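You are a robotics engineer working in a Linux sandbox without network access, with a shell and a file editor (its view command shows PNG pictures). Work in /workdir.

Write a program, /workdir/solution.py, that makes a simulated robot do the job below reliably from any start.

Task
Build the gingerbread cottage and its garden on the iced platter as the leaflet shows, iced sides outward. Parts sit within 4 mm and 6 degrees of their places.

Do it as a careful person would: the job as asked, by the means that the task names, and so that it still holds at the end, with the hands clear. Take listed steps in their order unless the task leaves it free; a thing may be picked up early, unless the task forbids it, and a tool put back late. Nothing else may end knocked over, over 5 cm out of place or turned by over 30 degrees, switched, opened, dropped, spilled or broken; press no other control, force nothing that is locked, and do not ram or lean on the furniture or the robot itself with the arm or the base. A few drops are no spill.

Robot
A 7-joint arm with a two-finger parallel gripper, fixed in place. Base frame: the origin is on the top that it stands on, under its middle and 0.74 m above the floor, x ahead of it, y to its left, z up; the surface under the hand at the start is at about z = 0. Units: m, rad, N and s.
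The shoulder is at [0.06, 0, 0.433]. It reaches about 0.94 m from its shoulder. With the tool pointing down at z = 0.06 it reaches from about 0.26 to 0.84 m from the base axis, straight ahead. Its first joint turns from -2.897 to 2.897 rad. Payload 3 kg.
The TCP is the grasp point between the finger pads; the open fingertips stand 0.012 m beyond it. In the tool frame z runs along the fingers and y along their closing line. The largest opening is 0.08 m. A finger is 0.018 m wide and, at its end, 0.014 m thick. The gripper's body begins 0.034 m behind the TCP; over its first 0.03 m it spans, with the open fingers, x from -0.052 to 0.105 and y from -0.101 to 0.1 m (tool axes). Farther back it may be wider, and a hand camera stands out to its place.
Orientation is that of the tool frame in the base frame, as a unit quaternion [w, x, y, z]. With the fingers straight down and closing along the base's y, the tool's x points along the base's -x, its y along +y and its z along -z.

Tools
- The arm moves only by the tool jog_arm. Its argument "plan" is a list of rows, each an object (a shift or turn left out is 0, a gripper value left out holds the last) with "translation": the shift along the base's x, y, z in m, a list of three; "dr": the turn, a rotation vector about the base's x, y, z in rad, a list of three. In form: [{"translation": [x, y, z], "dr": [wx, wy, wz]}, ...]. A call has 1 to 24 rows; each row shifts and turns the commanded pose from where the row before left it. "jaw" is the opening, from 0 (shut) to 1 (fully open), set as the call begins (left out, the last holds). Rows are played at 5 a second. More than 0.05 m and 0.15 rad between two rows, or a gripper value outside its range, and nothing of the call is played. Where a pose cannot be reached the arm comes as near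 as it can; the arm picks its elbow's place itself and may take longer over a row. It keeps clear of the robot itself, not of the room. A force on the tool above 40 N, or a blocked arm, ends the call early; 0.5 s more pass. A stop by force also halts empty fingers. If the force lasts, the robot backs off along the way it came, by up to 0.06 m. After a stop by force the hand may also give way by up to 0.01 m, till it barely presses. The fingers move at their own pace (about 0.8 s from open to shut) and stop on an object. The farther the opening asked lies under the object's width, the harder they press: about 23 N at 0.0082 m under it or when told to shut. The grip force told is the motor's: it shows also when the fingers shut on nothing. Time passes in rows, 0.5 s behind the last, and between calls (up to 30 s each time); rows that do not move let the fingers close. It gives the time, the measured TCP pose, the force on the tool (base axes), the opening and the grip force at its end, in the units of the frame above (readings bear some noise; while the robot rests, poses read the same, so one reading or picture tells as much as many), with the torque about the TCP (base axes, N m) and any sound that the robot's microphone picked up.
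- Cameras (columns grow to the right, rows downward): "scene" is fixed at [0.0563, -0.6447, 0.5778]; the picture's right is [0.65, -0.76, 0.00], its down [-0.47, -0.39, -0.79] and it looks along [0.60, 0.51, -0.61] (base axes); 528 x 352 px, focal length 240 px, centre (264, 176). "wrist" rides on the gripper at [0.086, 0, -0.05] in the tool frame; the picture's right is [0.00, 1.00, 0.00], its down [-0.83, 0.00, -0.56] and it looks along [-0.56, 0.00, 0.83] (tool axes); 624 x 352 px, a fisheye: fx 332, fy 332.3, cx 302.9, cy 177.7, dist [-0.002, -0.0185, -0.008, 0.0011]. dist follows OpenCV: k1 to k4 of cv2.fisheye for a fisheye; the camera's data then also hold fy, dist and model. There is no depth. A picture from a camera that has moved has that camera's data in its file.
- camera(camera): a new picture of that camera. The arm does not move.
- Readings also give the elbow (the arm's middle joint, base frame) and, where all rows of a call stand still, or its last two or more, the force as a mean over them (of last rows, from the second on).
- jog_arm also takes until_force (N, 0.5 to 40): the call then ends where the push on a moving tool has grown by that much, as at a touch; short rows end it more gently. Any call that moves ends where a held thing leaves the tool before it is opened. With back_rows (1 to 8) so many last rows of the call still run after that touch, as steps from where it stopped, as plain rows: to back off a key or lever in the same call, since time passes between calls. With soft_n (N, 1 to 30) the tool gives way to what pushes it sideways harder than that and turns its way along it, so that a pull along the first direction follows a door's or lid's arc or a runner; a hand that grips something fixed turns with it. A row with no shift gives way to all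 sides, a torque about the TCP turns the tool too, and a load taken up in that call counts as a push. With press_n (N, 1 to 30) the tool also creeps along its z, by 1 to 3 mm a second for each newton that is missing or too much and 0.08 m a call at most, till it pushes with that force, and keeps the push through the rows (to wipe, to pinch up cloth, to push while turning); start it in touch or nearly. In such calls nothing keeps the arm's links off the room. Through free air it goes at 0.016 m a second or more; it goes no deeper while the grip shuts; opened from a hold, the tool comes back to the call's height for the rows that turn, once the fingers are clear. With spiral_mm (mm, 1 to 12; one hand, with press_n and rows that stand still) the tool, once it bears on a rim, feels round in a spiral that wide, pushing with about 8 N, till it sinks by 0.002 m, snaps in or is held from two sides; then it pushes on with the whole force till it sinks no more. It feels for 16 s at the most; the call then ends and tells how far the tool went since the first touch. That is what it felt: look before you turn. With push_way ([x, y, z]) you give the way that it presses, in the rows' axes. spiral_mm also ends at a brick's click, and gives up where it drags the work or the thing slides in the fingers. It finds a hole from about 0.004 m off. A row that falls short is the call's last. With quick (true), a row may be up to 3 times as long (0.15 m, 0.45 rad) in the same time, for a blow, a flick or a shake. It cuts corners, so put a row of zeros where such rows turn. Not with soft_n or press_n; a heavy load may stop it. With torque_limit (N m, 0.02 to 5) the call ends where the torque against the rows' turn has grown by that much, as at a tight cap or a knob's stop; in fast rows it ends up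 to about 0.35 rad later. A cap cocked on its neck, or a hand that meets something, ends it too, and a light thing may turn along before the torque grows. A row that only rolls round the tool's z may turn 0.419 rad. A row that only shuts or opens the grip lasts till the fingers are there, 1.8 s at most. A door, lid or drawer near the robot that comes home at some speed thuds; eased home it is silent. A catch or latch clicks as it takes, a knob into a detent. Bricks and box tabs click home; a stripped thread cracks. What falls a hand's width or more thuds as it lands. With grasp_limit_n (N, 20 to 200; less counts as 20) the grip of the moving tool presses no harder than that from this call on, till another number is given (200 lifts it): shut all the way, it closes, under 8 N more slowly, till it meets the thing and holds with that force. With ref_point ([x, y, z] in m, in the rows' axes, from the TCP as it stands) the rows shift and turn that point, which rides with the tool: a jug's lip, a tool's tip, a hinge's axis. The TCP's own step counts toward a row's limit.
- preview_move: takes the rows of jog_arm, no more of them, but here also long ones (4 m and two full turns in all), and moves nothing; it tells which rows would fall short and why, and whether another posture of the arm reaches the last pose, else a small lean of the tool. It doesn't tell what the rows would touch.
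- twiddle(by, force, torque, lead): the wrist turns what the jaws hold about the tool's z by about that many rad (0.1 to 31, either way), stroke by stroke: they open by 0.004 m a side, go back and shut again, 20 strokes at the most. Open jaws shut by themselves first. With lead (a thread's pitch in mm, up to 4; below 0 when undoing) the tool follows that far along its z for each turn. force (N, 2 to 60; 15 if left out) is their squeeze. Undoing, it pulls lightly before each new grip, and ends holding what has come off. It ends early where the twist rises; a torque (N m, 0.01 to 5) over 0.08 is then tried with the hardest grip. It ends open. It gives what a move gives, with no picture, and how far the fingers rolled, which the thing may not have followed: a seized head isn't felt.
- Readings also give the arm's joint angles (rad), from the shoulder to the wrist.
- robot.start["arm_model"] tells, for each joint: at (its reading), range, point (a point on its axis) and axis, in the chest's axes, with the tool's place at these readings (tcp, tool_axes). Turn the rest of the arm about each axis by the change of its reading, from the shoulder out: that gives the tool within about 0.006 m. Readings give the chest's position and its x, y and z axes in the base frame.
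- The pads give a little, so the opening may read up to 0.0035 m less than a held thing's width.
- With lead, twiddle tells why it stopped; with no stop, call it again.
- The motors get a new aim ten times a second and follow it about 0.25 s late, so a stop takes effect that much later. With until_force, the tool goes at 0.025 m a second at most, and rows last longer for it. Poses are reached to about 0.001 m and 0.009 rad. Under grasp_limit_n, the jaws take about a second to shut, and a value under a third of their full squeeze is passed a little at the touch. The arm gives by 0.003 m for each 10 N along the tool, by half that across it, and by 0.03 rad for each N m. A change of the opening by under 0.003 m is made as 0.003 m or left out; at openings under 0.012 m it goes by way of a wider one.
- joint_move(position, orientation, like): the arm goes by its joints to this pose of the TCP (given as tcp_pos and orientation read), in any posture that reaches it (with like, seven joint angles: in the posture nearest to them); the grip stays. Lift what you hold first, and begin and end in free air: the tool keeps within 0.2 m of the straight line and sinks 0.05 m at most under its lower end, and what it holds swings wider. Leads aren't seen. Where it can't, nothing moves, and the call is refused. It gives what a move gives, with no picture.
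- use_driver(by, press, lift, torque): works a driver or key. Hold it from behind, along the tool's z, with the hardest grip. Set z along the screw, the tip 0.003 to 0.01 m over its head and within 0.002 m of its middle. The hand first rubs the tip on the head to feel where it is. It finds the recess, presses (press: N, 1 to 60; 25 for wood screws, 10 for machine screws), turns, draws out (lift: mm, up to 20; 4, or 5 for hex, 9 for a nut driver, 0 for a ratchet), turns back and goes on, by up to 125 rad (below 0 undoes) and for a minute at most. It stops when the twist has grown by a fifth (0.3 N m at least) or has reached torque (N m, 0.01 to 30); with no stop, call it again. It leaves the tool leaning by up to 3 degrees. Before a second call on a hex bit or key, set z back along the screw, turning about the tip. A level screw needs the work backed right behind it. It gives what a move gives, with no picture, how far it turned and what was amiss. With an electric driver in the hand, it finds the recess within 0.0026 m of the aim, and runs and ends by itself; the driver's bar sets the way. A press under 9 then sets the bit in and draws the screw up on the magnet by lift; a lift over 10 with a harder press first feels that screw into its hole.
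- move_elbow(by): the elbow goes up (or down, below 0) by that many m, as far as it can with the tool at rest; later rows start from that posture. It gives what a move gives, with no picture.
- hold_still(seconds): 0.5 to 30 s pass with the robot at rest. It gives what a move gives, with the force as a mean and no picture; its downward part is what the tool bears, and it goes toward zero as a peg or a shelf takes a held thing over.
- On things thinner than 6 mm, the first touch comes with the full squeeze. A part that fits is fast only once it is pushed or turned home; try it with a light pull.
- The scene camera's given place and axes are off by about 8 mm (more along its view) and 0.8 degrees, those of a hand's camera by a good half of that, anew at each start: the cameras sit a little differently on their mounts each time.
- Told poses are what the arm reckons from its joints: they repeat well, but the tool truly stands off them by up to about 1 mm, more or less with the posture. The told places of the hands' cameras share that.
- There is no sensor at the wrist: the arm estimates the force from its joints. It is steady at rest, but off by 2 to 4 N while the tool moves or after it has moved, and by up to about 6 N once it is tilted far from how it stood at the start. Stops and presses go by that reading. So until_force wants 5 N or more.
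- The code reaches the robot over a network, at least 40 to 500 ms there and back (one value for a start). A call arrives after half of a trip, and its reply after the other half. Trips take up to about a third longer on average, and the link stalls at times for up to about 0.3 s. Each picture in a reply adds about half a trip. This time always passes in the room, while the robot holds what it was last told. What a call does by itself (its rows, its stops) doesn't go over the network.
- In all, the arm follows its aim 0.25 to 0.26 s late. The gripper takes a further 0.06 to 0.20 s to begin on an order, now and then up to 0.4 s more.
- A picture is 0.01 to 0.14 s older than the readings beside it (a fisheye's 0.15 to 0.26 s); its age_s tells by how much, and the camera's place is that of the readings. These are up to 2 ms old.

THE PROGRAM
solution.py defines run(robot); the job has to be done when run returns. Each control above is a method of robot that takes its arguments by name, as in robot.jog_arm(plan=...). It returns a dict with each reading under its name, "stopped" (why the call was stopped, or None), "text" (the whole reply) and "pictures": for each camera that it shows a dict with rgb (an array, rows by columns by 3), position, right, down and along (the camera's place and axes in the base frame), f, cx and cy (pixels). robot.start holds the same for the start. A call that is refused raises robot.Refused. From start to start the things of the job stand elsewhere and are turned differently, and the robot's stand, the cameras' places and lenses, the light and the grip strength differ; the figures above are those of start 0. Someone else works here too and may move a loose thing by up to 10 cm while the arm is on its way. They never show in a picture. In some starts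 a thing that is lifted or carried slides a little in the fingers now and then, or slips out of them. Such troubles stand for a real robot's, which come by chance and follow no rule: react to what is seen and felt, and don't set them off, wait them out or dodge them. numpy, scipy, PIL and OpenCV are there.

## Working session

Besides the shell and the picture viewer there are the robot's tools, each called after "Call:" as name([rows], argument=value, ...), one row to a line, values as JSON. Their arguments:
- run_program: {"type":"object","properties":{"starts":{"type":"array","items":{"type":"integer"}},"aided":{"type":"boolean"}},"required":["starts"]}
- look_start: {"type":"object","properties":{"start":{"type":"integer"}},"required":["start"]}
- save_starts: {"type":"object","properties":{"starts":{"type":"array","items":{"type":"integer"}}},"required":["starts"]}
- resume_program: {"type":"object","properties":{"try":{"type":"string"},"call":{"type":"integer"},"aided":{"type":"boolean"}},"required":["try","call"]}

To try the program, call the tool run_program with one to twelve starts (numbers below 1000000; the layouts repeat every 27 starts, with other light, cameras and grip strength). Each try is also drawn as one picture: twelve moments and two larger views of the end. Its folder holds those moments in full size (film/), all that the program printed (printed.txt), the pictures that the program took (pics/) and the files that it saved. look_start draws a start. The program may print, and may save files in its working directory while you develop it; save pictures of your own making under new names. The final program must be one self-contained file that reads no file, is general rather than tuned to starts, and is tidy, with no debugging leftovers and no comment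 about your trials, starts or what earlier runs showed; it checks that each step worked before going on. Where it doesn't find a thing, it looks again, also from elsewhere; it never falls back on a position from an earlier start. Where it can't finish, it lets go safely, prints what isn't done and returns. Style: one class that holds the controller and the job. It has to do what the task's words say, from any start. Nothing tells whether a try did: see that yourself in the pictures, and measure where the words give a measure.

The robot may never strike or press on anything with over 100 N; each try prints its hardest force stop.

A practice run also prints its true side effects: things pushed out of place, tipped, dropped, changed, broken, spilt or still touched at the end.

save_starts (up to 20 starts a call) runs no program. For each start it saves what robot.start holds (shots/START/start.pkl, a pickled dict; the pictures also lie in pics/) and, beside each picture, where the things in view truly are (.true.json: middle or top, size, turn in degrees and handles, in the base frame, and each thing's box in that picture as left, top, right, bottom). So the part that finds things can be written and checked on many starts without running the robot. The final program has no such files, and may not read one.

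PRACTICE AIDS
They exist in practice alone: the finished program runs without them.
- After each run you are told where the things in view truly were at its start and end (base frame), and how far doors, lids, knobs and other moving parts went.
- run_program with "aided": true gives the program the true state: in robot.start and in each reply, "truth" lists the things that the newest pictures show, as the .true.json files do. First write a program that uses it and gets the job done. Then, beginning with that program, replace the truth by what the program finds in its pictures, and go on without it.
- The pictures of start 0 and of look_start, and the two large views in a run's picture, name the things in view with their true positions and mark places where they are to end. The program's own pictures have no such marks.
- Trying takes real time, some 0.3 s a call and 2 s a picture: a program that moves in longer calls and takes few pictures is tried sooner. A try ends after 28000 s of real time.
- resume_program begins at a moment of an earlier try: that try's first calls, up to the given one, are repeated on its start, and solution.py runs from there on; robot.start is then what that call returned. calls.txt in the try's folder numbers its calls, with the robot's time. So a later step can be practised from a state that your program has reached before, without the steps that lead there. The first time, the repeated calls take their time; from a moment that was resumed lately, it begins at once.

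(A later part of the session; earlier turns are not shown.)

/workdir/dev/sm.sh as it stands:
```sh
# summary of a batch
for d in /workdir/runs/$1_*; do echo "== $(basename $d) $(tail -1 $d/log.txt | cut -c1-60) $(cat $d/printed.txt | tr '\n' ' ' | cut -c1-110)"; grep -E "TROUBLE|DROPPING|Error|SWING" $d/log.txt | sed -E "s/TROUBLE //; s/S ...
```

Call:
run_program(starts=[200,201,202,203,204,205,206,207,208,209,211,217], aided=true)

```text
start 200: the program ran to its end; ended at 1850 s after 900 calls; force stops 0; side effects: gc flower0 broken; gc flower1 broken; gc flower0 is still touched; picture: runs/037_start200/film.png
truly, at the start (base frame, m): gingerbread door gable middle [0.515, -0.1, 0.071], turned 90.0 degrees; gingerbread heart gable middle [0.435, -0.1, 0.071], turned 90.0 degrees; gingerbread wall middle [0.52, 0.435, 0.045], turned 90.0 degrees; gingerbread wall middle [0.6, 0.435, 0.045], turned 90.0 degrees; gingerbread roof middle [0.6, -0.1, 0.053], turned 90.0 degrees; gingerbread roof middle [0.68, -0.1, 0.053], turned 90.0 degrees; striped candy stick middle [0.685, 0.185, 0.027], turned 179.0 degrees; forked gingerbread tree middle [0.435, 0.395, 0.056], turned 90.0 degrees; arched gingerbread tree middle [0.435, 0.5, 0.056], turned 90.0 degrees; gingerbread fence middle [0.68, 0.395, 0.031], turned 90.0 degrees; gingerbread fence middle [0.68, 0.5, 0.031], turned 90.0 degrees; yellow flower lollipop middle [0.52, 0.545, 0.046], turned 90.0 degrees; pink flower lollipop middle [0.6, 0.545, 0.046], turned 90.0 degrees; gingerbread cottage leaflet middle [0.244, 0.232, 0.133], turned 92.0 degrees; iced platter middle [0.52, 0.185, 0.025], turned 90.0 degrees; green pastry board middle [0.56, 0.185, 0.014], turned 90.0 degrees
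truly, at the end (base frame, m): gingerbread door gable middle [0.532, 0.138, 0.083], turned 91.0 degrees; gingerbread heart gable middle [0.456, 0.138, 0.083], turned -89.0 degrees; gingerbread wall middle [0.493, 0.179, 0.057], turned -179.0 degrees; gingerbread wall middle [0.495, 0.098, 0.057], turned 0.0 degrees; gingerbread roof middle [0.495, 0.106, 0.115], turned 1.0 degrees; gingerbread roof middle [0.495, 0.17, 0.115], turned -179.0 degrees; striped candy stick middle [0.494, 0.138, 0.149], turned 91.0 degrees; forked gingerbread tree middle [0.476, 0.283, 0.068], turned 91.0 degrees; arched gingerbread tree middle [0.477, 0.283, 0.068], turned -180.0 degrees; gingerbread fence middle [0.591, 0.19, 0.043], turned -89.0 degrees; gingerbread fence middle [0.593, 0.089, 0.043], turned 91.0 degrees; yellow flower lollipop middle [0.578, 0.26, 0.069], turned 91.0 degrees; pink flower lollipop middle [0.566, 0.303, 0.056], turned 95.0 degrees; green pastry board middle [0.56, 0.185, 0.014], turned 90.0 degrees; iced platter middle [0.518, 0.184, 0.025], turned 91.0 degrees; gingerbread cottage leaflet middle [0.244, 0.232, 0.133], turned 92.0 degrees
EXC

start 201: the program ran to its end; ended at 1179 s after 625 calls; force stops 0; side effects: none; picture: runs/037_start201/film.png
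truly, at the start (base frame, m): gingerbread door gable middle [0.293, -0.293, 0.071], turned 45.0 degrees; gingerbread heart gable middle [0.237, -0.237, 0.071], turned 45.0 degrees; gingerbread wall middle [0.675, 0.081, 0.045], turned 45.0 degrees; gingerbread wall middle [0.732, 0.025, 0.045], turned 45.0 degrees; gingerbread roof middle [0.354, -0.354, 0.053], turned 45.0 degrees; gingerbread roof middle [0.41, -0.41, 0.053], turned 45.0 degrees; striped candy stick middle [0.615, -0.212, 0.027], turned 134.0 degrees; forked gingerbread tree middle [0.587, 0.113, 0.056], turned 45.0 degrees; arched gingerbread tree middle [0.661, 0.187, 0.056], turned 45.0 degrees; gingerbread fence middle [0.76, -0.06, 0.031], turned 45.0 degrees; gingerbread fence middle [0.834, 0.014, 0.031], turned 45.0 degrees; pink flower lollipop middle [0.81, 0.103, 0.046], turned 45.0 degrees; iced platter middle [0.499, -0.095, 0.025], turned 45.0 degrees; gingerbread cottage leaflet middle [0.336, 0.128, 0.133], turned 45.0 degrees; green pastry board middle [0.527, -0.124, 0.014], turned 45.0 degrees
truly, at the end (base frame, m): gingerbread door gable middle [0.476, -0.137, 0.083], turned 45.0 degrees; gingerbread heart gable middle [0.422, -0.083, 0.083], turned -135.0 degrees; gingerbread wall middle [0.477, -0.082, 0.057], turned 135.0 degrees; gingerbread wall middle [0.42, -0.138, 0.057], turned -45.0 degrees; gingerbread roof middle [0.427, -0.133, 0.115], turned -45.0 degrees; gingerbread roof middle [0.473, -0.089, 0.115], turned 135.0 degrees; striped candy stick middle [0.449, -0.11, 0.149], turned 45.0 degrees; forked gingerbread tree middle [0.541, 0.003, 0.068], turned 45.0 degrees; arched gingerbread tree middle [0.54, 0.004, 0.068], turned -45.0 degrees; gingerbread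 fence middle [0.553, -0.144, 0.043], turned -136.0 degrees; gingerbread fence middle [0.482, -0.215, 0.043], turned 45.0 degrees; yellow flower lollipop middle [0.595, -0.086, 0.058], turned 45.0 degrees; pink flower lollipop middle [0.612, -0.04, 0.058], turned 45.0 degrees; iced platter middle [0.499, -0.096, 0.025], turned 45.0 degrees; green pastry board middle [0.527, -0.124, 0.014], turned 45.0 degrees; gingerbread cottage leaflet middle [0.336, 0.128, 0.133], turned 45.0 degrees

start 202: the program ran to its end; ended at 774 s after 390 calls; force stops 0; side effects: none; picture: runs/037_start202/film.png
truly, at the start (base frame, m): gingerbread door gable middle [0.515, -0.1, 0.071], turned 90.0 degrees; gingerbread heart gable middle [0.435, -0.1, 0.071], turned 90.0 degrees; gingerbread wall middle [0.52, 0.435, 0.045], turned 90.0 degrees; gingerbread wall middle [0.6, 0.435, 0.045], turned 90.0 degrees; gingerbread roof middle [0.6, -0.1, 0.053], turned 90.0 degrees; gingerbread roof middle [0.68, -0.1, 0.053], turned 90.0 degrees; striped candy stick middle [0.685, 0.185, 0.027], turned 179.0 degrees; forked gingerbread tree middle [0.435, 0.395, 0.056], turned 90.0 degrees; arched gingerbread tree middle [0.435, 0.5, 0.056], turned 90.0 degrees; gingerbread fence middle [0.68, 0.395, 0.031], turned 90.0 degrees; gingerbread fence middle [0.68, 0.5, 0.031], turned 90.0 degrees; yellow flower lollipop middle [0.52, 0.545, 0.046], turned 90.0 degrees; pink flower lollipop middle [0.6, 0.545, 0.046], turned 90.0 degrees; gingerbread cottage leaflet middle [0.264, 0.172, 0.133], turned 94.0 degrees
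truly, at the end (base frame, m): gingerbread door gable middle [0.534, 0.14, 0.083], turned 90.0 degrees; gingerbread heart gable middle [0.458, 0.141, 0.083], turned -90.0 degrees; gingerbread wall middle [0.497, 0.18, 0.057], turned -179.0 degrees; gingerbread wall middle [0.495, 0.1, 0.057], turned 1.0 degrees; gingerbread roof middle [0.494, 0.109, 0.115], turned 0.0 degrees; gingerbread roof middle [0.496, 0.172, 0.115], turned 180.0 degrees; striped candy stick middle [0.496, 0.141, 0.149], turned 90.0 degrees; forked gingerbread tree middle [0.434, 0.393, 0.056], turned 90.0 degrees; arched gingerbread tree middle [0.428, 0.309, 0.028], turned -101.0 degrees; gingerbread fence middle [0.68, 0.395, 0.031], turned 90.0 degrees; gingerbread fence middle [0.68, 0.5, 0.031], turned 90.0 degrees; yellow flower lollipop middle [0.52, 0.545, 0.046], turned 90.0 degrees; pink flower lollipop middle [0.6, 0.545, 0.046], turned 90.0 degrees; iced platter middle [0.52, 0.185, 0.025], turned 90.0 degrees; gingerbread cottage leaflet middle [0.264, 0.172, 0.133], turned 94.0 degrees; green pastry board middle [0.56, 0.185, 0.014], turned 90.0 degrees
Stopped: no grip takes the forked tree to its place
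Not in place: forked tree, arched tree, fence, fence, yellow lollipop, pink lollipop

start 203: the program did not end by itself; ended at 810 s after 403 calls; force stops 0; side effects: none; picture: runs/037_start203/film.png
truly, at the start (base frame, m): gingerbread door gable middle [0.515, -0.05, 0.071], turned 90.0 degrees; gingerbread heart gable middle [0.435, -0.05, 0.071], turned 90.0 degrees; gingerbread wall middle [0.52, 0.485, 0.045], turned 90.0 degrees; gingerbread wall middle [0.6, 0.485, 0.045], turned 90.0 degrees; gingerbread roof middle [0.6, -0.05, 0.053], turned 90.0 degrees; gingerbread roof middle [0.68, -0.05, 0.053], turned 90.0 degrees; striped candy stick middle [0.685, 0.235, 0.027], turned 179.0 degrees; forked gingerbread tree middle [0.435, 0.445, 0.056], turned 90.0 degrees; arched gingerbread tree middle [0.435, 0.55, 0.056], turned 90.0 degrees; gingerbread fence middle [0.68, 0.445, 0.031], turned 90.0 degrees; yellow flower lollipop middle [0.52, 0.595, 0.046], turned 90.0 degrees; pink flower lollipop middle [0.6, 0.595, 0.046], turned 90.0 degrees; gingerbread cottage leaflet middle [0.248, 0.228, 0.133], turned 93.0 degrees; iced platter middle [0.52, 0.235, 0.025], turned 90.0 degrees; green pastry board middle [0.56, 0.235, 0.014], turned 90.0 degrees; yellow t-shirt middle [0.042, 0.395, 0.032], its own corners (two of the hem, then the upper outer ends) [[0.102, 0.398, 0.002], [0.049, 0.392, 0.001], [0.008, 0.496, 0.001], [0.092, 0.317, 0.001]], the middle of its top edge [-0.041, 0.404, 0.003], 19% lying open
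truly, at the end (base frame, m): gingerbread door gable middle [0.533, 0.19, 0.083], turned 90.0 degrees; gingerbread heart gable middle [0.456, 0.19, 0.083], turned -90.0 degrees; gingerbread wall middle [0.494, 0.23, 0.057], turned 180.0 degrees; gingerbread wall middle [0.494, 0.15, 0.057], turned 0.0 degrees; gingerbread roof middle [0.495, 0.158, 0.115], turned 0.0 degrees; gingerbread roof middle [0.495, 0.222, 0.116], turned 180.0 degrees; striped candy stick middle [0.495, 0.19, 0.149], turned 90.0 degrees; forked gingerbread tree middle [0.479, 0.335, 0.068], turned -90.0 degrees; arched gingerbread tree middle [0.478, 0.335, 0.068], turned 180.0 degrees; gingerbread fence middle [0.627, 0.358, 0.04], turned 165.0 degrees; gingerbread fence middle [0.68, 0.55, 0.031], turned 90.0 degrees; yellow flower lollipop middle [0.52, 0.595, 0.046], turned 90.0 degrees; pink flower lollipop middle [0.6, 0.595, 0.046], turned 90.0 degrees; green pastry board middle [0.56, 0.235, 0.014], turned 90.0 degrees; iced platter middle [0.519, 0.235, 0.025], turned 90.0 degrees

start 204: the program ran to its end; ended at 1193 s after 524 calls; force stops 0; side effects: none; picture: runs/037_start204/film.png
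truly, at the start (base frame, m): gingerbread door gable middle [0.515, -0.1, 0.071], turned 90.0 degrees; gingerbread heart gable middle [0.435, -0.1, 0.071], turned 90.0 degrees; gingerbread wall middle [0.52, 0.435, 0.045], turned 90.0 degrees; gingerbread wall middle [0.6, 0.435, 0.045], turned 90.0 degrees; gingerbread roof middle [0.6, -0.1, 0.053], turned 90.0 degrees; gingerbread roof middle [0.68, -0.1, 0.053], turned 90.0 degrees; striped candy stick middle [0.685, 0.185, 0.027], turned 179.0 degrees; forked gingerbread tree middle [0.435, 0.395, 0.056], turned 90.0 degrees; arched gingerbread tree middle [0.435, 0.5, 0.056], turned 90.0 degrees; gingerbread fence middle [0.68, 0.395, 0.031], turned 90.0 degrees; gingerbread fence middle [0.68, 0.5, 0.031], turned 90.0 degrees; yellow flower lollipop middle [0.52, 0.545, 0.046], turned 90.0 degrees; pink flower lollipop middle [0.6, 0.545, 0.046], turned 90.0 degrees
truly, at the end (base frame, m): gingerbread door gable middle [0.533, 0.14, 0.083], turned 90.0 degrees; gingerbread heart gable middle [0.457, 0.14, 0.083], turned -90.0 degrees; gingerbread wall middle [0.494, 0.18, 0.057], turned -180.0 degrees; gingerbread wall middle [0.495, 0.101, 0.057], turned 0.0 degrees; gingerbread roof middle [0.494, 0.108, 0.115], turned 0.0 degrees; gingerbread roof middle [0.495, 0.172, 0.115], turned -180.0 degrees; striped candy stick middle [0.494, 0.14, 0.149], turned 90.0 degrees; forked gingerbread tree middle [0.479, 0.285, 0.068], turned -90.0 degrees; arched gingerbread tree middle [0.48, 0.285, 0.068], turned 180.0 degrees; gingerbread fence middle [0.594, 0.19, 0.043], turned -90.0 degrees; gingerbread fence middle [0.593, 0.09, 0.043], turned 91.0 degrees; yellow flower lollipop middle [0.58, 0.261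, 0.058], turned -90.0 degrees; pink flower lollipop middle [0.56, 0.304, 0.058], turned 90.0 degrees; iced platter middle [0.52, 0.185, 0.025], turned 90.0 degrees; green pastry board middle [0.56, 0.185, 0.014], turned 90.0 degrees; gingerbread cottage leaflet middle [0.271, 0.313, 0.133], turned 87.0 degrees

start 205: the program ran to its end; ended at 952 s after 514 calls; force stops 0; side effects: none; picture: runs/037_start205/film.png
truly, at the start (base frame, m): gingerbread door gable middle [0.515, -0.1, 0.071], turned 90.0 degrees; gingerbread heart gable middle [0.435, -0.1, 0.071], turned 90.0 degrees; gingerbread wall middle [0.52, 0.435, 0.045], turned 90.0 degrees; gingerbread wall middle [0.6, 0.435, 0.045], turned 90.0 degrees; gingerbread roof middle [0.6, -0.1, 0.053], turned 90.0 degrees; gingerbread roof middle [0.68, -0.1, 0.053], turned 90.0 degrees; striped candy stick middle [0.685, 0.185, 0.027], turned 179.0 degrees; forked gingerbread tree middle [0.435, 0.395, 0.056], turned 90.0 degrees; arched gingerbread tree middle [0.435, 0.5, 0.056], turned 90.0 degrees; gingerbread fence middle [0.68, 0.395, 0.031], turned 90.0 degrees; gingerbread fence middle [0.68, 0.5, 0.031], turned 90.0 degrees; yellow flower lollipop middle [0.52, 0.545, 0.046], turned 90.0 degrees; pink flower lollipop middle [0.6, 0.545, 0.046], turned 90.0 degrees
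truly, at the end (base frame, m): gingerbread door gable middle [0.533, 0.141, 0.083], turned 90.0 degrees; gingerbread heart gable middle [0.457, 0.141, 0.083], turned -90.0 degrees; gingerbread wall middle [0.496, 0.181, 0.057], turned -180.0 degrees; gingerbread wall middle [0.495, 0.101, 0.057], turned 0.0 degrees; gingerbread roof middle [0.495, 0.108, 0.115], turned 0.0 degrees; gingerbread roof middle [0.496, 0.173, 0.115], turned 180.0 degrees; striped candy stick middle [0.495, 0.141, 0.149], turned -90.0 degrees; forked gingerbread tree middle [0.48, 0.285, 0.068], turned -90.0 degrees; arched gingerbread tree middle [0.481, 0.284, 0.068], turned 180.0 degrees; gingerbread fence middle [0.593, 0.19, 0.043], turned -90.0 degrees; gingerbread fence middle [0.593, 0.09, 0.043], turned 90.0 degrees; yellow flower lollipop middle [0.58, 0.26, 0.058], turned 90.0 degrees; pink flower lollipop middle [0.56, 0.304, 0.058], turned 90.0 degrees; iced platter middle [0.52, 0.185, 0.025], turned 90.0 degrees; green pastry board middle [0.56, 0.185, 0.014], turned 90.0 degrees; gingerbread cottage leaflet middle [0.255, 0.227, 0.133], turned 94.0 degrees

start 206: the program ran to its end; ended at 1488 s after 661 calls; force stops 1, the hardest at 40 N; side effects: none; picture: runs/037_start206/film.png
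truly, at the start (base frame, m): gingerbread door gable middle [0.515, -0.05, 0.071], turned 90.0 degrees; gingerbread heart gable middle [0.435, -0.05, 0.071], turned 90.0 degrees; gingerbread wall middle [0.52, 0.485, 0.045], turned 90.0 degrees; gingerbread wall middle [0.6, 0.485, 0.045], turned 90.0 degrees; gingerbread roof middle [0.6, -0.05, 0.053], turned 90.0 degrees; gingerbread roof middle [0.68, -0.05, 0.053], turned 90.0 degrees; striped candy stick middle [0.685, 0.235, 0.027], turned 179.0 degrees; forked gingerbread tree middle [0.435, 0.445, 0.056], turned 90.0 degrees; arched gingerbread tree middle [0.435, 0.55, 0.056], turned 90.0 degrees; gingerbread fence middle [0.68, 0.445, 0.031], turned 90.0 degrees; gingerbread fence middle [0.68, 0.55, 0.031], turned 90.0 degrees; yellow flower lollipop middle [0.52, 0.595, 0.046], turned 90.0 degrees; pink flower lollipop middle [0.6, 0.595, 0.046], turned 90.0 degrees; yellow t-shirt middle [0.042, 0.395, 0.032], its own corners (two of the hem, then the upper outer ends) [[0.102, 0.398, 0.002], [0.049, 0.392, 0.001], [0.008, 0.496, 0.001], [0.092, 0.317, 0.001]], the middle of its top edge [-0.041, 0.404, 0.003], 19% lying open; gingerbread cottage leaflet middle [0.271, 0.233, 0.133], turned 87.0 degrees; folded green t-shirt middle [0.055, 0.72, 0.031], turned -89.0 degrees
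truly, at the end (base frame, m): gingerbread door gable middle [0.533, 0.19, 0.083], turned 90.0 degrees; gingerbread heart gable middle [0.457, 0.191, 0.083], turned -90.0 degrees; gingerbread wall middle [0.495, 0.231, 0.057], turned 180.0 degrees; gingerbread wall middle [0.495, 0.15, 0.057], turned 0.0 degrees; gingerbread roof middle [0.495, 0.159, 0.115], turned 0.0 degrees; gingerbread roof middle [0.495, 0.223, 0.115], turned 180.0 degrees; striped candy stick middle [0.495, 0.191, 0.149], turned -90.0 degrees; forked gingerbread tree middle [0.481, 0.336, 0.068], turned 90.0 degrees; arched gingerbread tree middle [0.481, 0.336, 0.068], turned 0.0 degrees; gingerbread fence middle [0.594, 0.24, 0.043], turned -90.0 degrees; gingerbread fence middle [0.593, 0.14, 0.043], turned 90.0 degrees; yellow flower lollipop middle [0.58, 0.311, 0.058], turned 90.0 degrees; pink flower lollipop middle [0.561, 0.354, 0.058], turned 90.0 degrees; iced platter middle [0.52, 0.235, 0.025], turned 90.0 degrees; green pastry board middle [0.56, 0.235, 0.014], turned 90.0 degrees; gingerbread cottage leaflet middle [0.271, 0.233, 0.133], turned 87.0 degrees

start 207: the program ran to its end; ended at 399 s after 191 calls; force stops 0; side effects: none; picture: runs/037_start207/film.png
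truly, at the start (base frame, m): gingerbread door gable middle [0.515, -0.05, 0.071], turned 90.0 degrees; gingerbread heart gable middle [0.435, -0.05, 0.071], turned 90.0 degrees; gingerbread wall middle [0.52, 0.485, 0.045], turned 90.0 degrees; gingerbread wall middle [0.6, 0.485, 0.045], turned 90.0 degrees; gingerbread roof middle [0.6, -0.05, 0.053], turned 90.0 degrees; gingerbread roof middle [0.68, -0.05, 0.053], turned 90.0 degrees; striped candy stick middle [0.685, 0.235, 0.027], turned 179.0 degrees; forked gingerbread tree middle [0.435, 0.445, 0.056], turned 90.0 degrees; arched gingerbread tree middle [0.435, 0.55, 0.056], turned 90.0 degrees; gingerbread fence middle [0.68, 0.445, 0.031], turned 90.0 degrees; gingerbread fence middle [0.68, 0.55, 0.031], turned 90.0 degrees; yellow flower lollipop middle [0.52, 0.595, 0.046], turned 90.0 degrees; pink flower lollipop middle [0.6, 0.595, 0.046], turned 90.0 degrees; gingerbread cottage leaflet middle [0.257, 0.22, 0.133], turned 90.0 degrees; iced platter middle [0.52, 0.235, 0.025], turned 90.0 degrees
truly, at the end (base frame, m): gingerbread door gable middle [0.533, 0.19, 0.083], turned 90.0 degrees; gingerbread heart gable middle [0.457, 0.19, 0.083], turned -90.0 degrees; gingerbread wall middle [0.495, 0.23, 0.057], turned -180.0 degrees; gingerbread wall middle [0.5, 0.365, 0.057], turned 107.0 degrees; gingerbread roof middle [0.6, -0.05, 0.053], turned 90.0 degrees; gingerbread roof middle [0.68, -0.05, 0.053], turned 90.0 degrees; striped candy stick middle [0.685, 0.235, 0.027], turned 180.0 degrees; forked gingerbread tree middle [0.435, 0.445, 0.056], turned 90.0 degrees; arched gingerbread tree middle [0.435, 0.55, 0.056], turned 90.0 degrees; gingerbread fence middle [0.68, 0.445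, 0.031], turned 90.0 degrees; gingerbread fence middle [0.68, 0.55, 0.031], turned 90.0 degrees; yellow flower lollipop middle [0.52, 0.595, 0.046], turned 90.0 degrees; pink flower lollipop middle [0.6, 0.595, 0.046], turned 90.0 degrees; iced platter middle [0.52, 0.235, 0.025], turned 90.0 degrees; gingerbread cottage leaflet middle [0.257, 0.22, 0.133], turned 90.0 degrees; green pastry board middle [0.56, 0.235, 0.014], turned 90.0 degrees
Stopped: no grip takes the wall to its place
Not in place: wall, roof, roof, candy stick, forked tree, arched tree, fence, fence, yellow lollipop, pink lollipop

start 208: the program ran to its end; ended at 494 s after 230 calls; force stops 0; side effects: none; picture: runs/037_start208/film.png
truly, at the start (base frame, m): gingerbread door gable middle [0.515, -0.1, 0.071], turned 90.0 degrees; gingerbread heart gable middle [0.435, -0.1, 0.071], turned 90.0 degrees; gingerbread wall middle [0.52, 0.435, 0.045], turned 90.0 degrees; gingerbread wall middle [0.6, 0.435, 0.045], turned 90.0 degrees; gingerbread roof middle [0.6, -0.1, 0.053], turned 90.0 degrees; gingerbread roof middle [0.68, -0.1, 0.053], turned 90.0 degrees; striped candy stick middle [0.685, 0.185, 0.027], turned 179.0 degrees; forked gingerbread tree middle [0.435, 0.395, 0.056], turned 90.0 degrees; arched gingerbread tree middle [0.435, 0.5, 0.056], turned 90.0 degrees; gingerbread fence middle [0.68, 0.395, 0.031], turned 90.0 degrees; gingerbread fence middle [0.68, 0.5, 0.031], turned 90.0 degrees; yellow flower lollipop middle [0.52, 0.545, 0.046], turned 90.0 degrees; pink flower lollipop middle [0.6, 0.545, 0.046], turned 90.0 degrees; gingerbread cottage leaflet middle [0.266, 0.112, 0.133], turned 89.0 degrees; iced platter middle [0.52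, 0.185, 0.025], turned 90.0 degrees; green pastry board middle [0.56, 0.185, 0.014], turned 90.0 degrees
truly, at the end (base frame, m): gingerbread door gable middle [0.533, 0.14, 0.083], turned 90.0 degrees; gingerbread heart gable middle [0.461, 0.14, 0.083], turned -90.0 degrees; gingerbread wall middle [0.496, 0.179, 0.057], turned -179.0 degrees; gingerbread wall middle [0.411, 0.205, 0.05], turned -160.0 degrees; gingerbread roof middle [0.6, -0.1, 0.053], turned 90.0 degrees; gingerbread roof middle [0.68, -0.1, 0.053], turned 90.0 degrees; striped candy stick middle [0.685, 0.185, 0.027], turned 180.0 degrees; forked gingerbread tree middle [0.435, 0.395, 0.056], turned 90.0 degrees; arched gingerbread tree middle [0.435, 0.5, 0.056], turned 90.0 degrees; gingerbread fence middle [0.68, 0.395, 0.031], turned 90.0 degrees; gingerbread fence middle [0.68, 0.5, 0.031], turned 90.0 degrees; yellow flower lollipop middle [0.52, 0.545, 0.046], turned 90.0 degrees; pink flower lollipop middle [0.6, 0.545, 0.046], turned 90.0 degrees; gingerbread cottage leaflet middle [0.266, 0.112, 0.133], turned 89.0 degrees; iced platter middle [0.52, 0.185, 0.025], turned 90.0 degrees; green pastry board middle [0.56, 0.185, 0.014], turned 90.0 degrees
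Stopped: no grip takes the wall to its place
Not in place: wall, roof, roof, candy stick, forked tree, arched tree, fence, fence, yellow lollipop, pink lollipop

start 209: the program ran to its end; ended at 584 s after 292 calls; force stops 0; side effects: none; picture: runs/037_start209/film.png
truly, at the start (base frame, m): gingerbread door gable middle [0.515, -0.1, 0.071], turned 90.0 degrees; gingerbread heart gable middle [0.435, -0.1, 0.071], turned 90.0 degrees; gingerbread wall middle [0.52, 0.435, 0.045], turned 90.0 degrees; gingerbread wall middle [0.6, 0.435, 0.045], turned 90.0 degrees; gingerbread roof middle [0.6, -0.1, 0.053], turned 90.0 degrees; gingerbread roof middle [0.68, -0.1, 0.053], turned 90.0 degrees; striped candy stick middle [0.685, 0.185, 0.027], turned 179.0 degrees; forked gingerbread tree middle [0.435, 0.395, 0.056], turned 90.0 degrees; arched gingerbread tree middle [0.435, 0.5, 0.056], turned 90.0 degrees; gingerbread fence middle [0.68, 0.395, 0.031], turned 90.0 degrees; gingerbread fence middle [0.68, 0.5, 0.031], turned 90.0 degrees; yellow flower lollipop middle [0.52, 0.545, 0.046], turned 90.0 degrees; pink flower lollipop middle [0.6, 0.545, 0.046], turned 90.0 degrees; iced platter middle [0.52, 0.185, 0.025], turned 90.0 degrees; green pastry board middle [0.56, 0.185, 0.014], turned 90.0 degrees; gingerbread cottage leaflet middle [0.24, 0.218, 0.133], turned 92.0 degrees
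truly, at the end (base frame, m): gingerbread door gable middle [0.534, 0.141, 0.083], turned 90.0 degrees; gingerbread heart gable middle [0.458, 0.141, 0.083], turned -90.0 degrees; gingerbread wall middle [0.497, 0.18, 0.057], turned -180.0 degrees; gingerbread wall middle [0.496, 0.102, 0.057], turned 0.0 degrees; gingerbread roof middle [0.496, 0.109, 0.115], turned 0.0 degrees; gingerbread roof middle [0.497, 0.172, 0.115], turned 180.0 degrees; striped candy stick middle [0.624, 0.185, 0.018], turned -3.0 degrees; forked gingerbread tree middle [0.435, 0.395, 0.056], turned 90.0 degrees; arched gingerbread tree middle [0.435, 0.5, 0.056], turned 90.0 degrees; gingerbread fence middle [0.68, 0.395, 0.031], turned 90.0 degrees; gingerbread fence middle [0.68, 0.5, 0.031], turned 90.0 degrees; pink flower lollipop middle [0.6, 0.545, 0.046], turned 90.0 degrees; green pastry board middle [0.56, 0.185, 0.014], turned 90.0 degrees; iced platter middle [0.52, 0.185, 0.025], turned 90.0 degrees; gingerbread cottage leaflet middle [0.24, 0.218, 0.133], turned 92.0 degrees
Stopped: no grip takes the candy stick to its place
Not in place: candy stick, forked tree, arched tree, fence, fence, yellow lollipop, pink lollipop

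start 211: the program ran to its end; ended at 1356 s after 596 calls; force stops 0; side effects: none; picture: runs/037_start211/film.png
truly, at the start (base frame, m): gingerbread door gable middle [0.465, -0.05, 0.071], turned 90.0 degrees; gingerbread heart gable middle [0.385, -0.05, 0.071], turned 90.0 degrees; gingerbread wall middle [0.47, 0.485, 0.045], turned 90.0 degrees; gingerbread wall middle [0.55, 0.485, 0.045], turned 90.0 degrees; gingerbread roof middle [0.55, -0.05, 0.053], turned 90.0 degrees; gingerbread roof middle [0.63, -0.05, 0.053], turned 90.0 degrees; striped candy stick middle [0.635, 0.235, 0.027], turned 179.0 degrees; forked gingerbread tree middle [0.385, 0.445, 0.056], turned 90.0 degrees; arched gingerbread tree middle [0.385, 0.55, 0.056], turned 90.0 degrees; gingerbread fence middle [0.63, 0.445, 0.031], turned 90.0 degrees; gingerbread fence middle [0.63, 0.55, 0.031], turned 90.0 degrees; yellow flower lollipop middle [0.47, 0.595, 0.046], turned 90.0 degrees; pink flower lollipop middle [0.55, 0.595, 0.046], turned 90.0 degrees; gingerbread cottage leaflet middle [0.222, 0.248, 0.133], turned 91.0 degrees; iced platter middle [0.47, 0.235, 0.025], turned 90.0 degrees; green pastry board middle [0.51, 0.235, 0.014], turned 90.0 degrees
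truly, at the end (base frame, m): gingerbread door gable middle [0.483, 0.19, 0.083], turned 90.0 degrees; gingerbread heart gable middle [0.407, 0.189, 0.083], turned -90.0 degrees; gingerbread wall middle [0.444, 0.23, 0.057], turned -180.0 degrees; gingerbread wall middle [0.445, 0.15, 0.057], turned 0.0 degrees; gingerbread roof middle [0.446, 0.157, 0.115], turned 0.0 degrees; gingerbread roof middle [0.446, 0.222, 0.116], turned -180.0 degrees; striped candy stick middle [0.446, 0.19, 0.149], turned 90.0 degrees; forked gingerbread tree middle [0.43, 0.335, 0.068], turned -90.0 degrees; arched gingerbread tree middle [0.43, 0.335, 0.068], turned -180.0 degrees; gingerbread fence middle [0.543, 0.24, 0.043], turned 90.0 degrees; gingerbread fence middle [0.543, 0.14, 0.043], turned 90.0 degrees; yellow flower lollipop middle [0.504, 0.489, 0.016], turned 25.0 degrees; pink flower lollipop middle [0.55, 0.595, 0.046], turned 90.0 degrees; iced platter middle [0.47, 0.235, 0.025], turned 90.0 degrees; green pastry board middle [0.51, 0.235, 0.014], turned 90.0 degrees; gingerbread cottage leaflet middle [0.222, 0.248, 0.133], turned 91.0 degrees
Stopped: no grip takes the yellow lollipop to its place
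Not in place: yellow lollipop, pink lollipop

start 217: the program ran to its end; ended at 327 s after 129 calls; force stops 0; side effects: none; picture: runs/037_start217/film.png
truly, at the start (base frame, m): gingerbread door gable middle [0.415, 0.05, 0.071], turned 90.0 degrees; gingerbread heart gable middle [0.335, 0.05, 0.071], turned 90.0 degrees; gingerbread wall middle [0.42, 0.585, 0.045], turned 90.0 degrees; gingerbread wall middle [0.5, 0.585, 0.045], turned 90.0 degrees; gingerbread roof middle [0.5, 0.05, 0.053], turned 90.0 degrees; gingerbread roof middle [0.58, 0.05, 0.053], turned 90.0 degrees; striped candy stick middle [0.585, 0.335, 0.027], turned 179.0 degrees; forked gingerbread tree middle [0.335, 0.545, 0.056], turned 90.0 degrees; arched gingerbread tree middle [0.335, 0.65, 0.056], turned 90.0 degrees; gingerbread fence middle [0.58, 0.545, 0.031], turned 90.0 degrees; gingerbread fence middle [0.58, 0.65, 0.031], turned 90.0 degrees; yellow flower lollipop middle [0.42, 0.695, 0.046], turned 90.0 degrees; pink flower lollipop middle [0.5, 0.695, 0.046], turned 90.0 degrees; iced platter middle [0.42, 0.335, 0.025], turned 90.0 degrees; gingerbread cottage leaflet middle [0.156, 0.447, 0.133], turned 89.0 degrees; green pastry board middle [0.46, 0.335, 0.014], turned 90.0 degrees
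truly, at the end (base frame, m): gingerbread door gable middle [0.433, 0.29, 0.083], turned 90.0 degrees; gingerbread heart gable middle [0.335, 0.05, 0.071], turned 90.0 degrees; gingerbread roof middle [0.5, 0.05, 0.053], turned 90.0 degrees; gingerbread roof middle [0.58, 0.05, 0.053], turned 90.0 degrees; iced platter middle [0.42, 0.335, 0.025], turned 90.0 degrees; green pastry board middle [0.46, 0.335, 0.014], turned 90.0 degrees; small gift board middle [0.31, -0.135, -0.169], turned 90.0 degrees; gingerbread cottage leaflet middle [0.156, 0.447, 0.133], turned 89.0 degrees
Stopped: the hand did not get to where it should
Not in place: heart gable, wall, wall, roof, roof, candy stick, forked tree, arched tree, fence, fence, yellow lollipop, pink lollipop
```

```bash
cd /workdir; sh dev/sm.sh 037 2>&1 | cut -c1-220 | head -120
```

```text
== 037_start200 [901 1850] end 3255 EXC 
515 pink lollipop is not where it was;595 pink lollipop is not where it was;745 pink lollipop was not found; lolli: 5 5
== 037_start201 [625 1179] end 2113 
 lolli: 1 4
== 037_start202 [390 774] end 1267 Stopped: no grip takes the forked tree to its place Not in place: forked tree, arched tree, fence, fence, yell
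312 DROPPING arched tree 30 42;314 DROP;389 Stuck('no grip takes the forked tree to its place;389 Stuck('no grip takes the forked tree to its place;389 Stuck('no grip takes the forked tree to its place;389 Stuck('no grip
== 037_start203 [402 808] REVIEW door:0.55/377 hear:0.85/40 wall:0.64/76 wal 
187 wall does not go home;388 DROP; lolli: 0 0
== 037_start204 [524 1193] end 2010 
 lolli: 1 1
== 037_start205 [514 952] end 1740 
 lolli: 1 1
== 037_start206 [661 1488] end 2543 
308 DROPPING arched tree 7 18;310 DROP; lolli: 2 2
== 037_start207 [191 399] end 762 Stopped: no grip takes the wall to its place Not in place: wall, roof, roof, candy stick, forked tree, arched 
156 DROPPING wall 29 42;158 DROP;190 Stuck('no grip takes the wall to its place;190 Stuck('no grip takes the wall to its place;190 Stuck('no grip takes the wall to its place;190 Stuck('no grip takes the wall to its place
== 037_start208 [230 494] end 939 Stopped: no grip takes the wall to its place Not in place: wall, roof, roof, candy stick, forked tree, arched 
152 wall does not go home;200 DROPPING wall 32 42;202 DROP;229 Stuck('no grip takes the wall to its place;229 Stuck('no grip takes the wall to its place;229 Stuck('no grip takes the wall to its place;229 Stuck('no grip t
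== 037_start209 [292 584] end 1002 Stopped: no grip takes the candy stick to its place Not in place: candy stick, forked tree, arched tree, fence
258 DROP;291 Stuck('no grip takes the candy stick to its place;291 Stuck('no grip takes the candy stick to its place;291 Stuck('no grip takes the candy stick to its place;291 Stuck('no grip takes the candy stick to its p
== 037_start211 [596 1356] end 2314 Stopped: no grip takes the yellow lollipop to its place Not in place: yellow lollipop, pink lollipop 
94 DROP;392 DROP;559 DROPPING yellow lollipop 5 22;561 DROP;595 Stuck('no grip takes the yellow lollipop to its place;595 Stuck('no grip takes the yellow lollipop to its place;595 Stuck('no grip takes the yellow lollipop
== 037_start217 [129 327] end 530 Stopped: the hand did not get to where it should Not in place: heart gable, wall, wall, roof, roof, candy stic
95 hand did not get to where it should;106 hand did not get to where it should;117 hand did not get to where it should;128 hand did not get to where it should; lolli: 0 0
```

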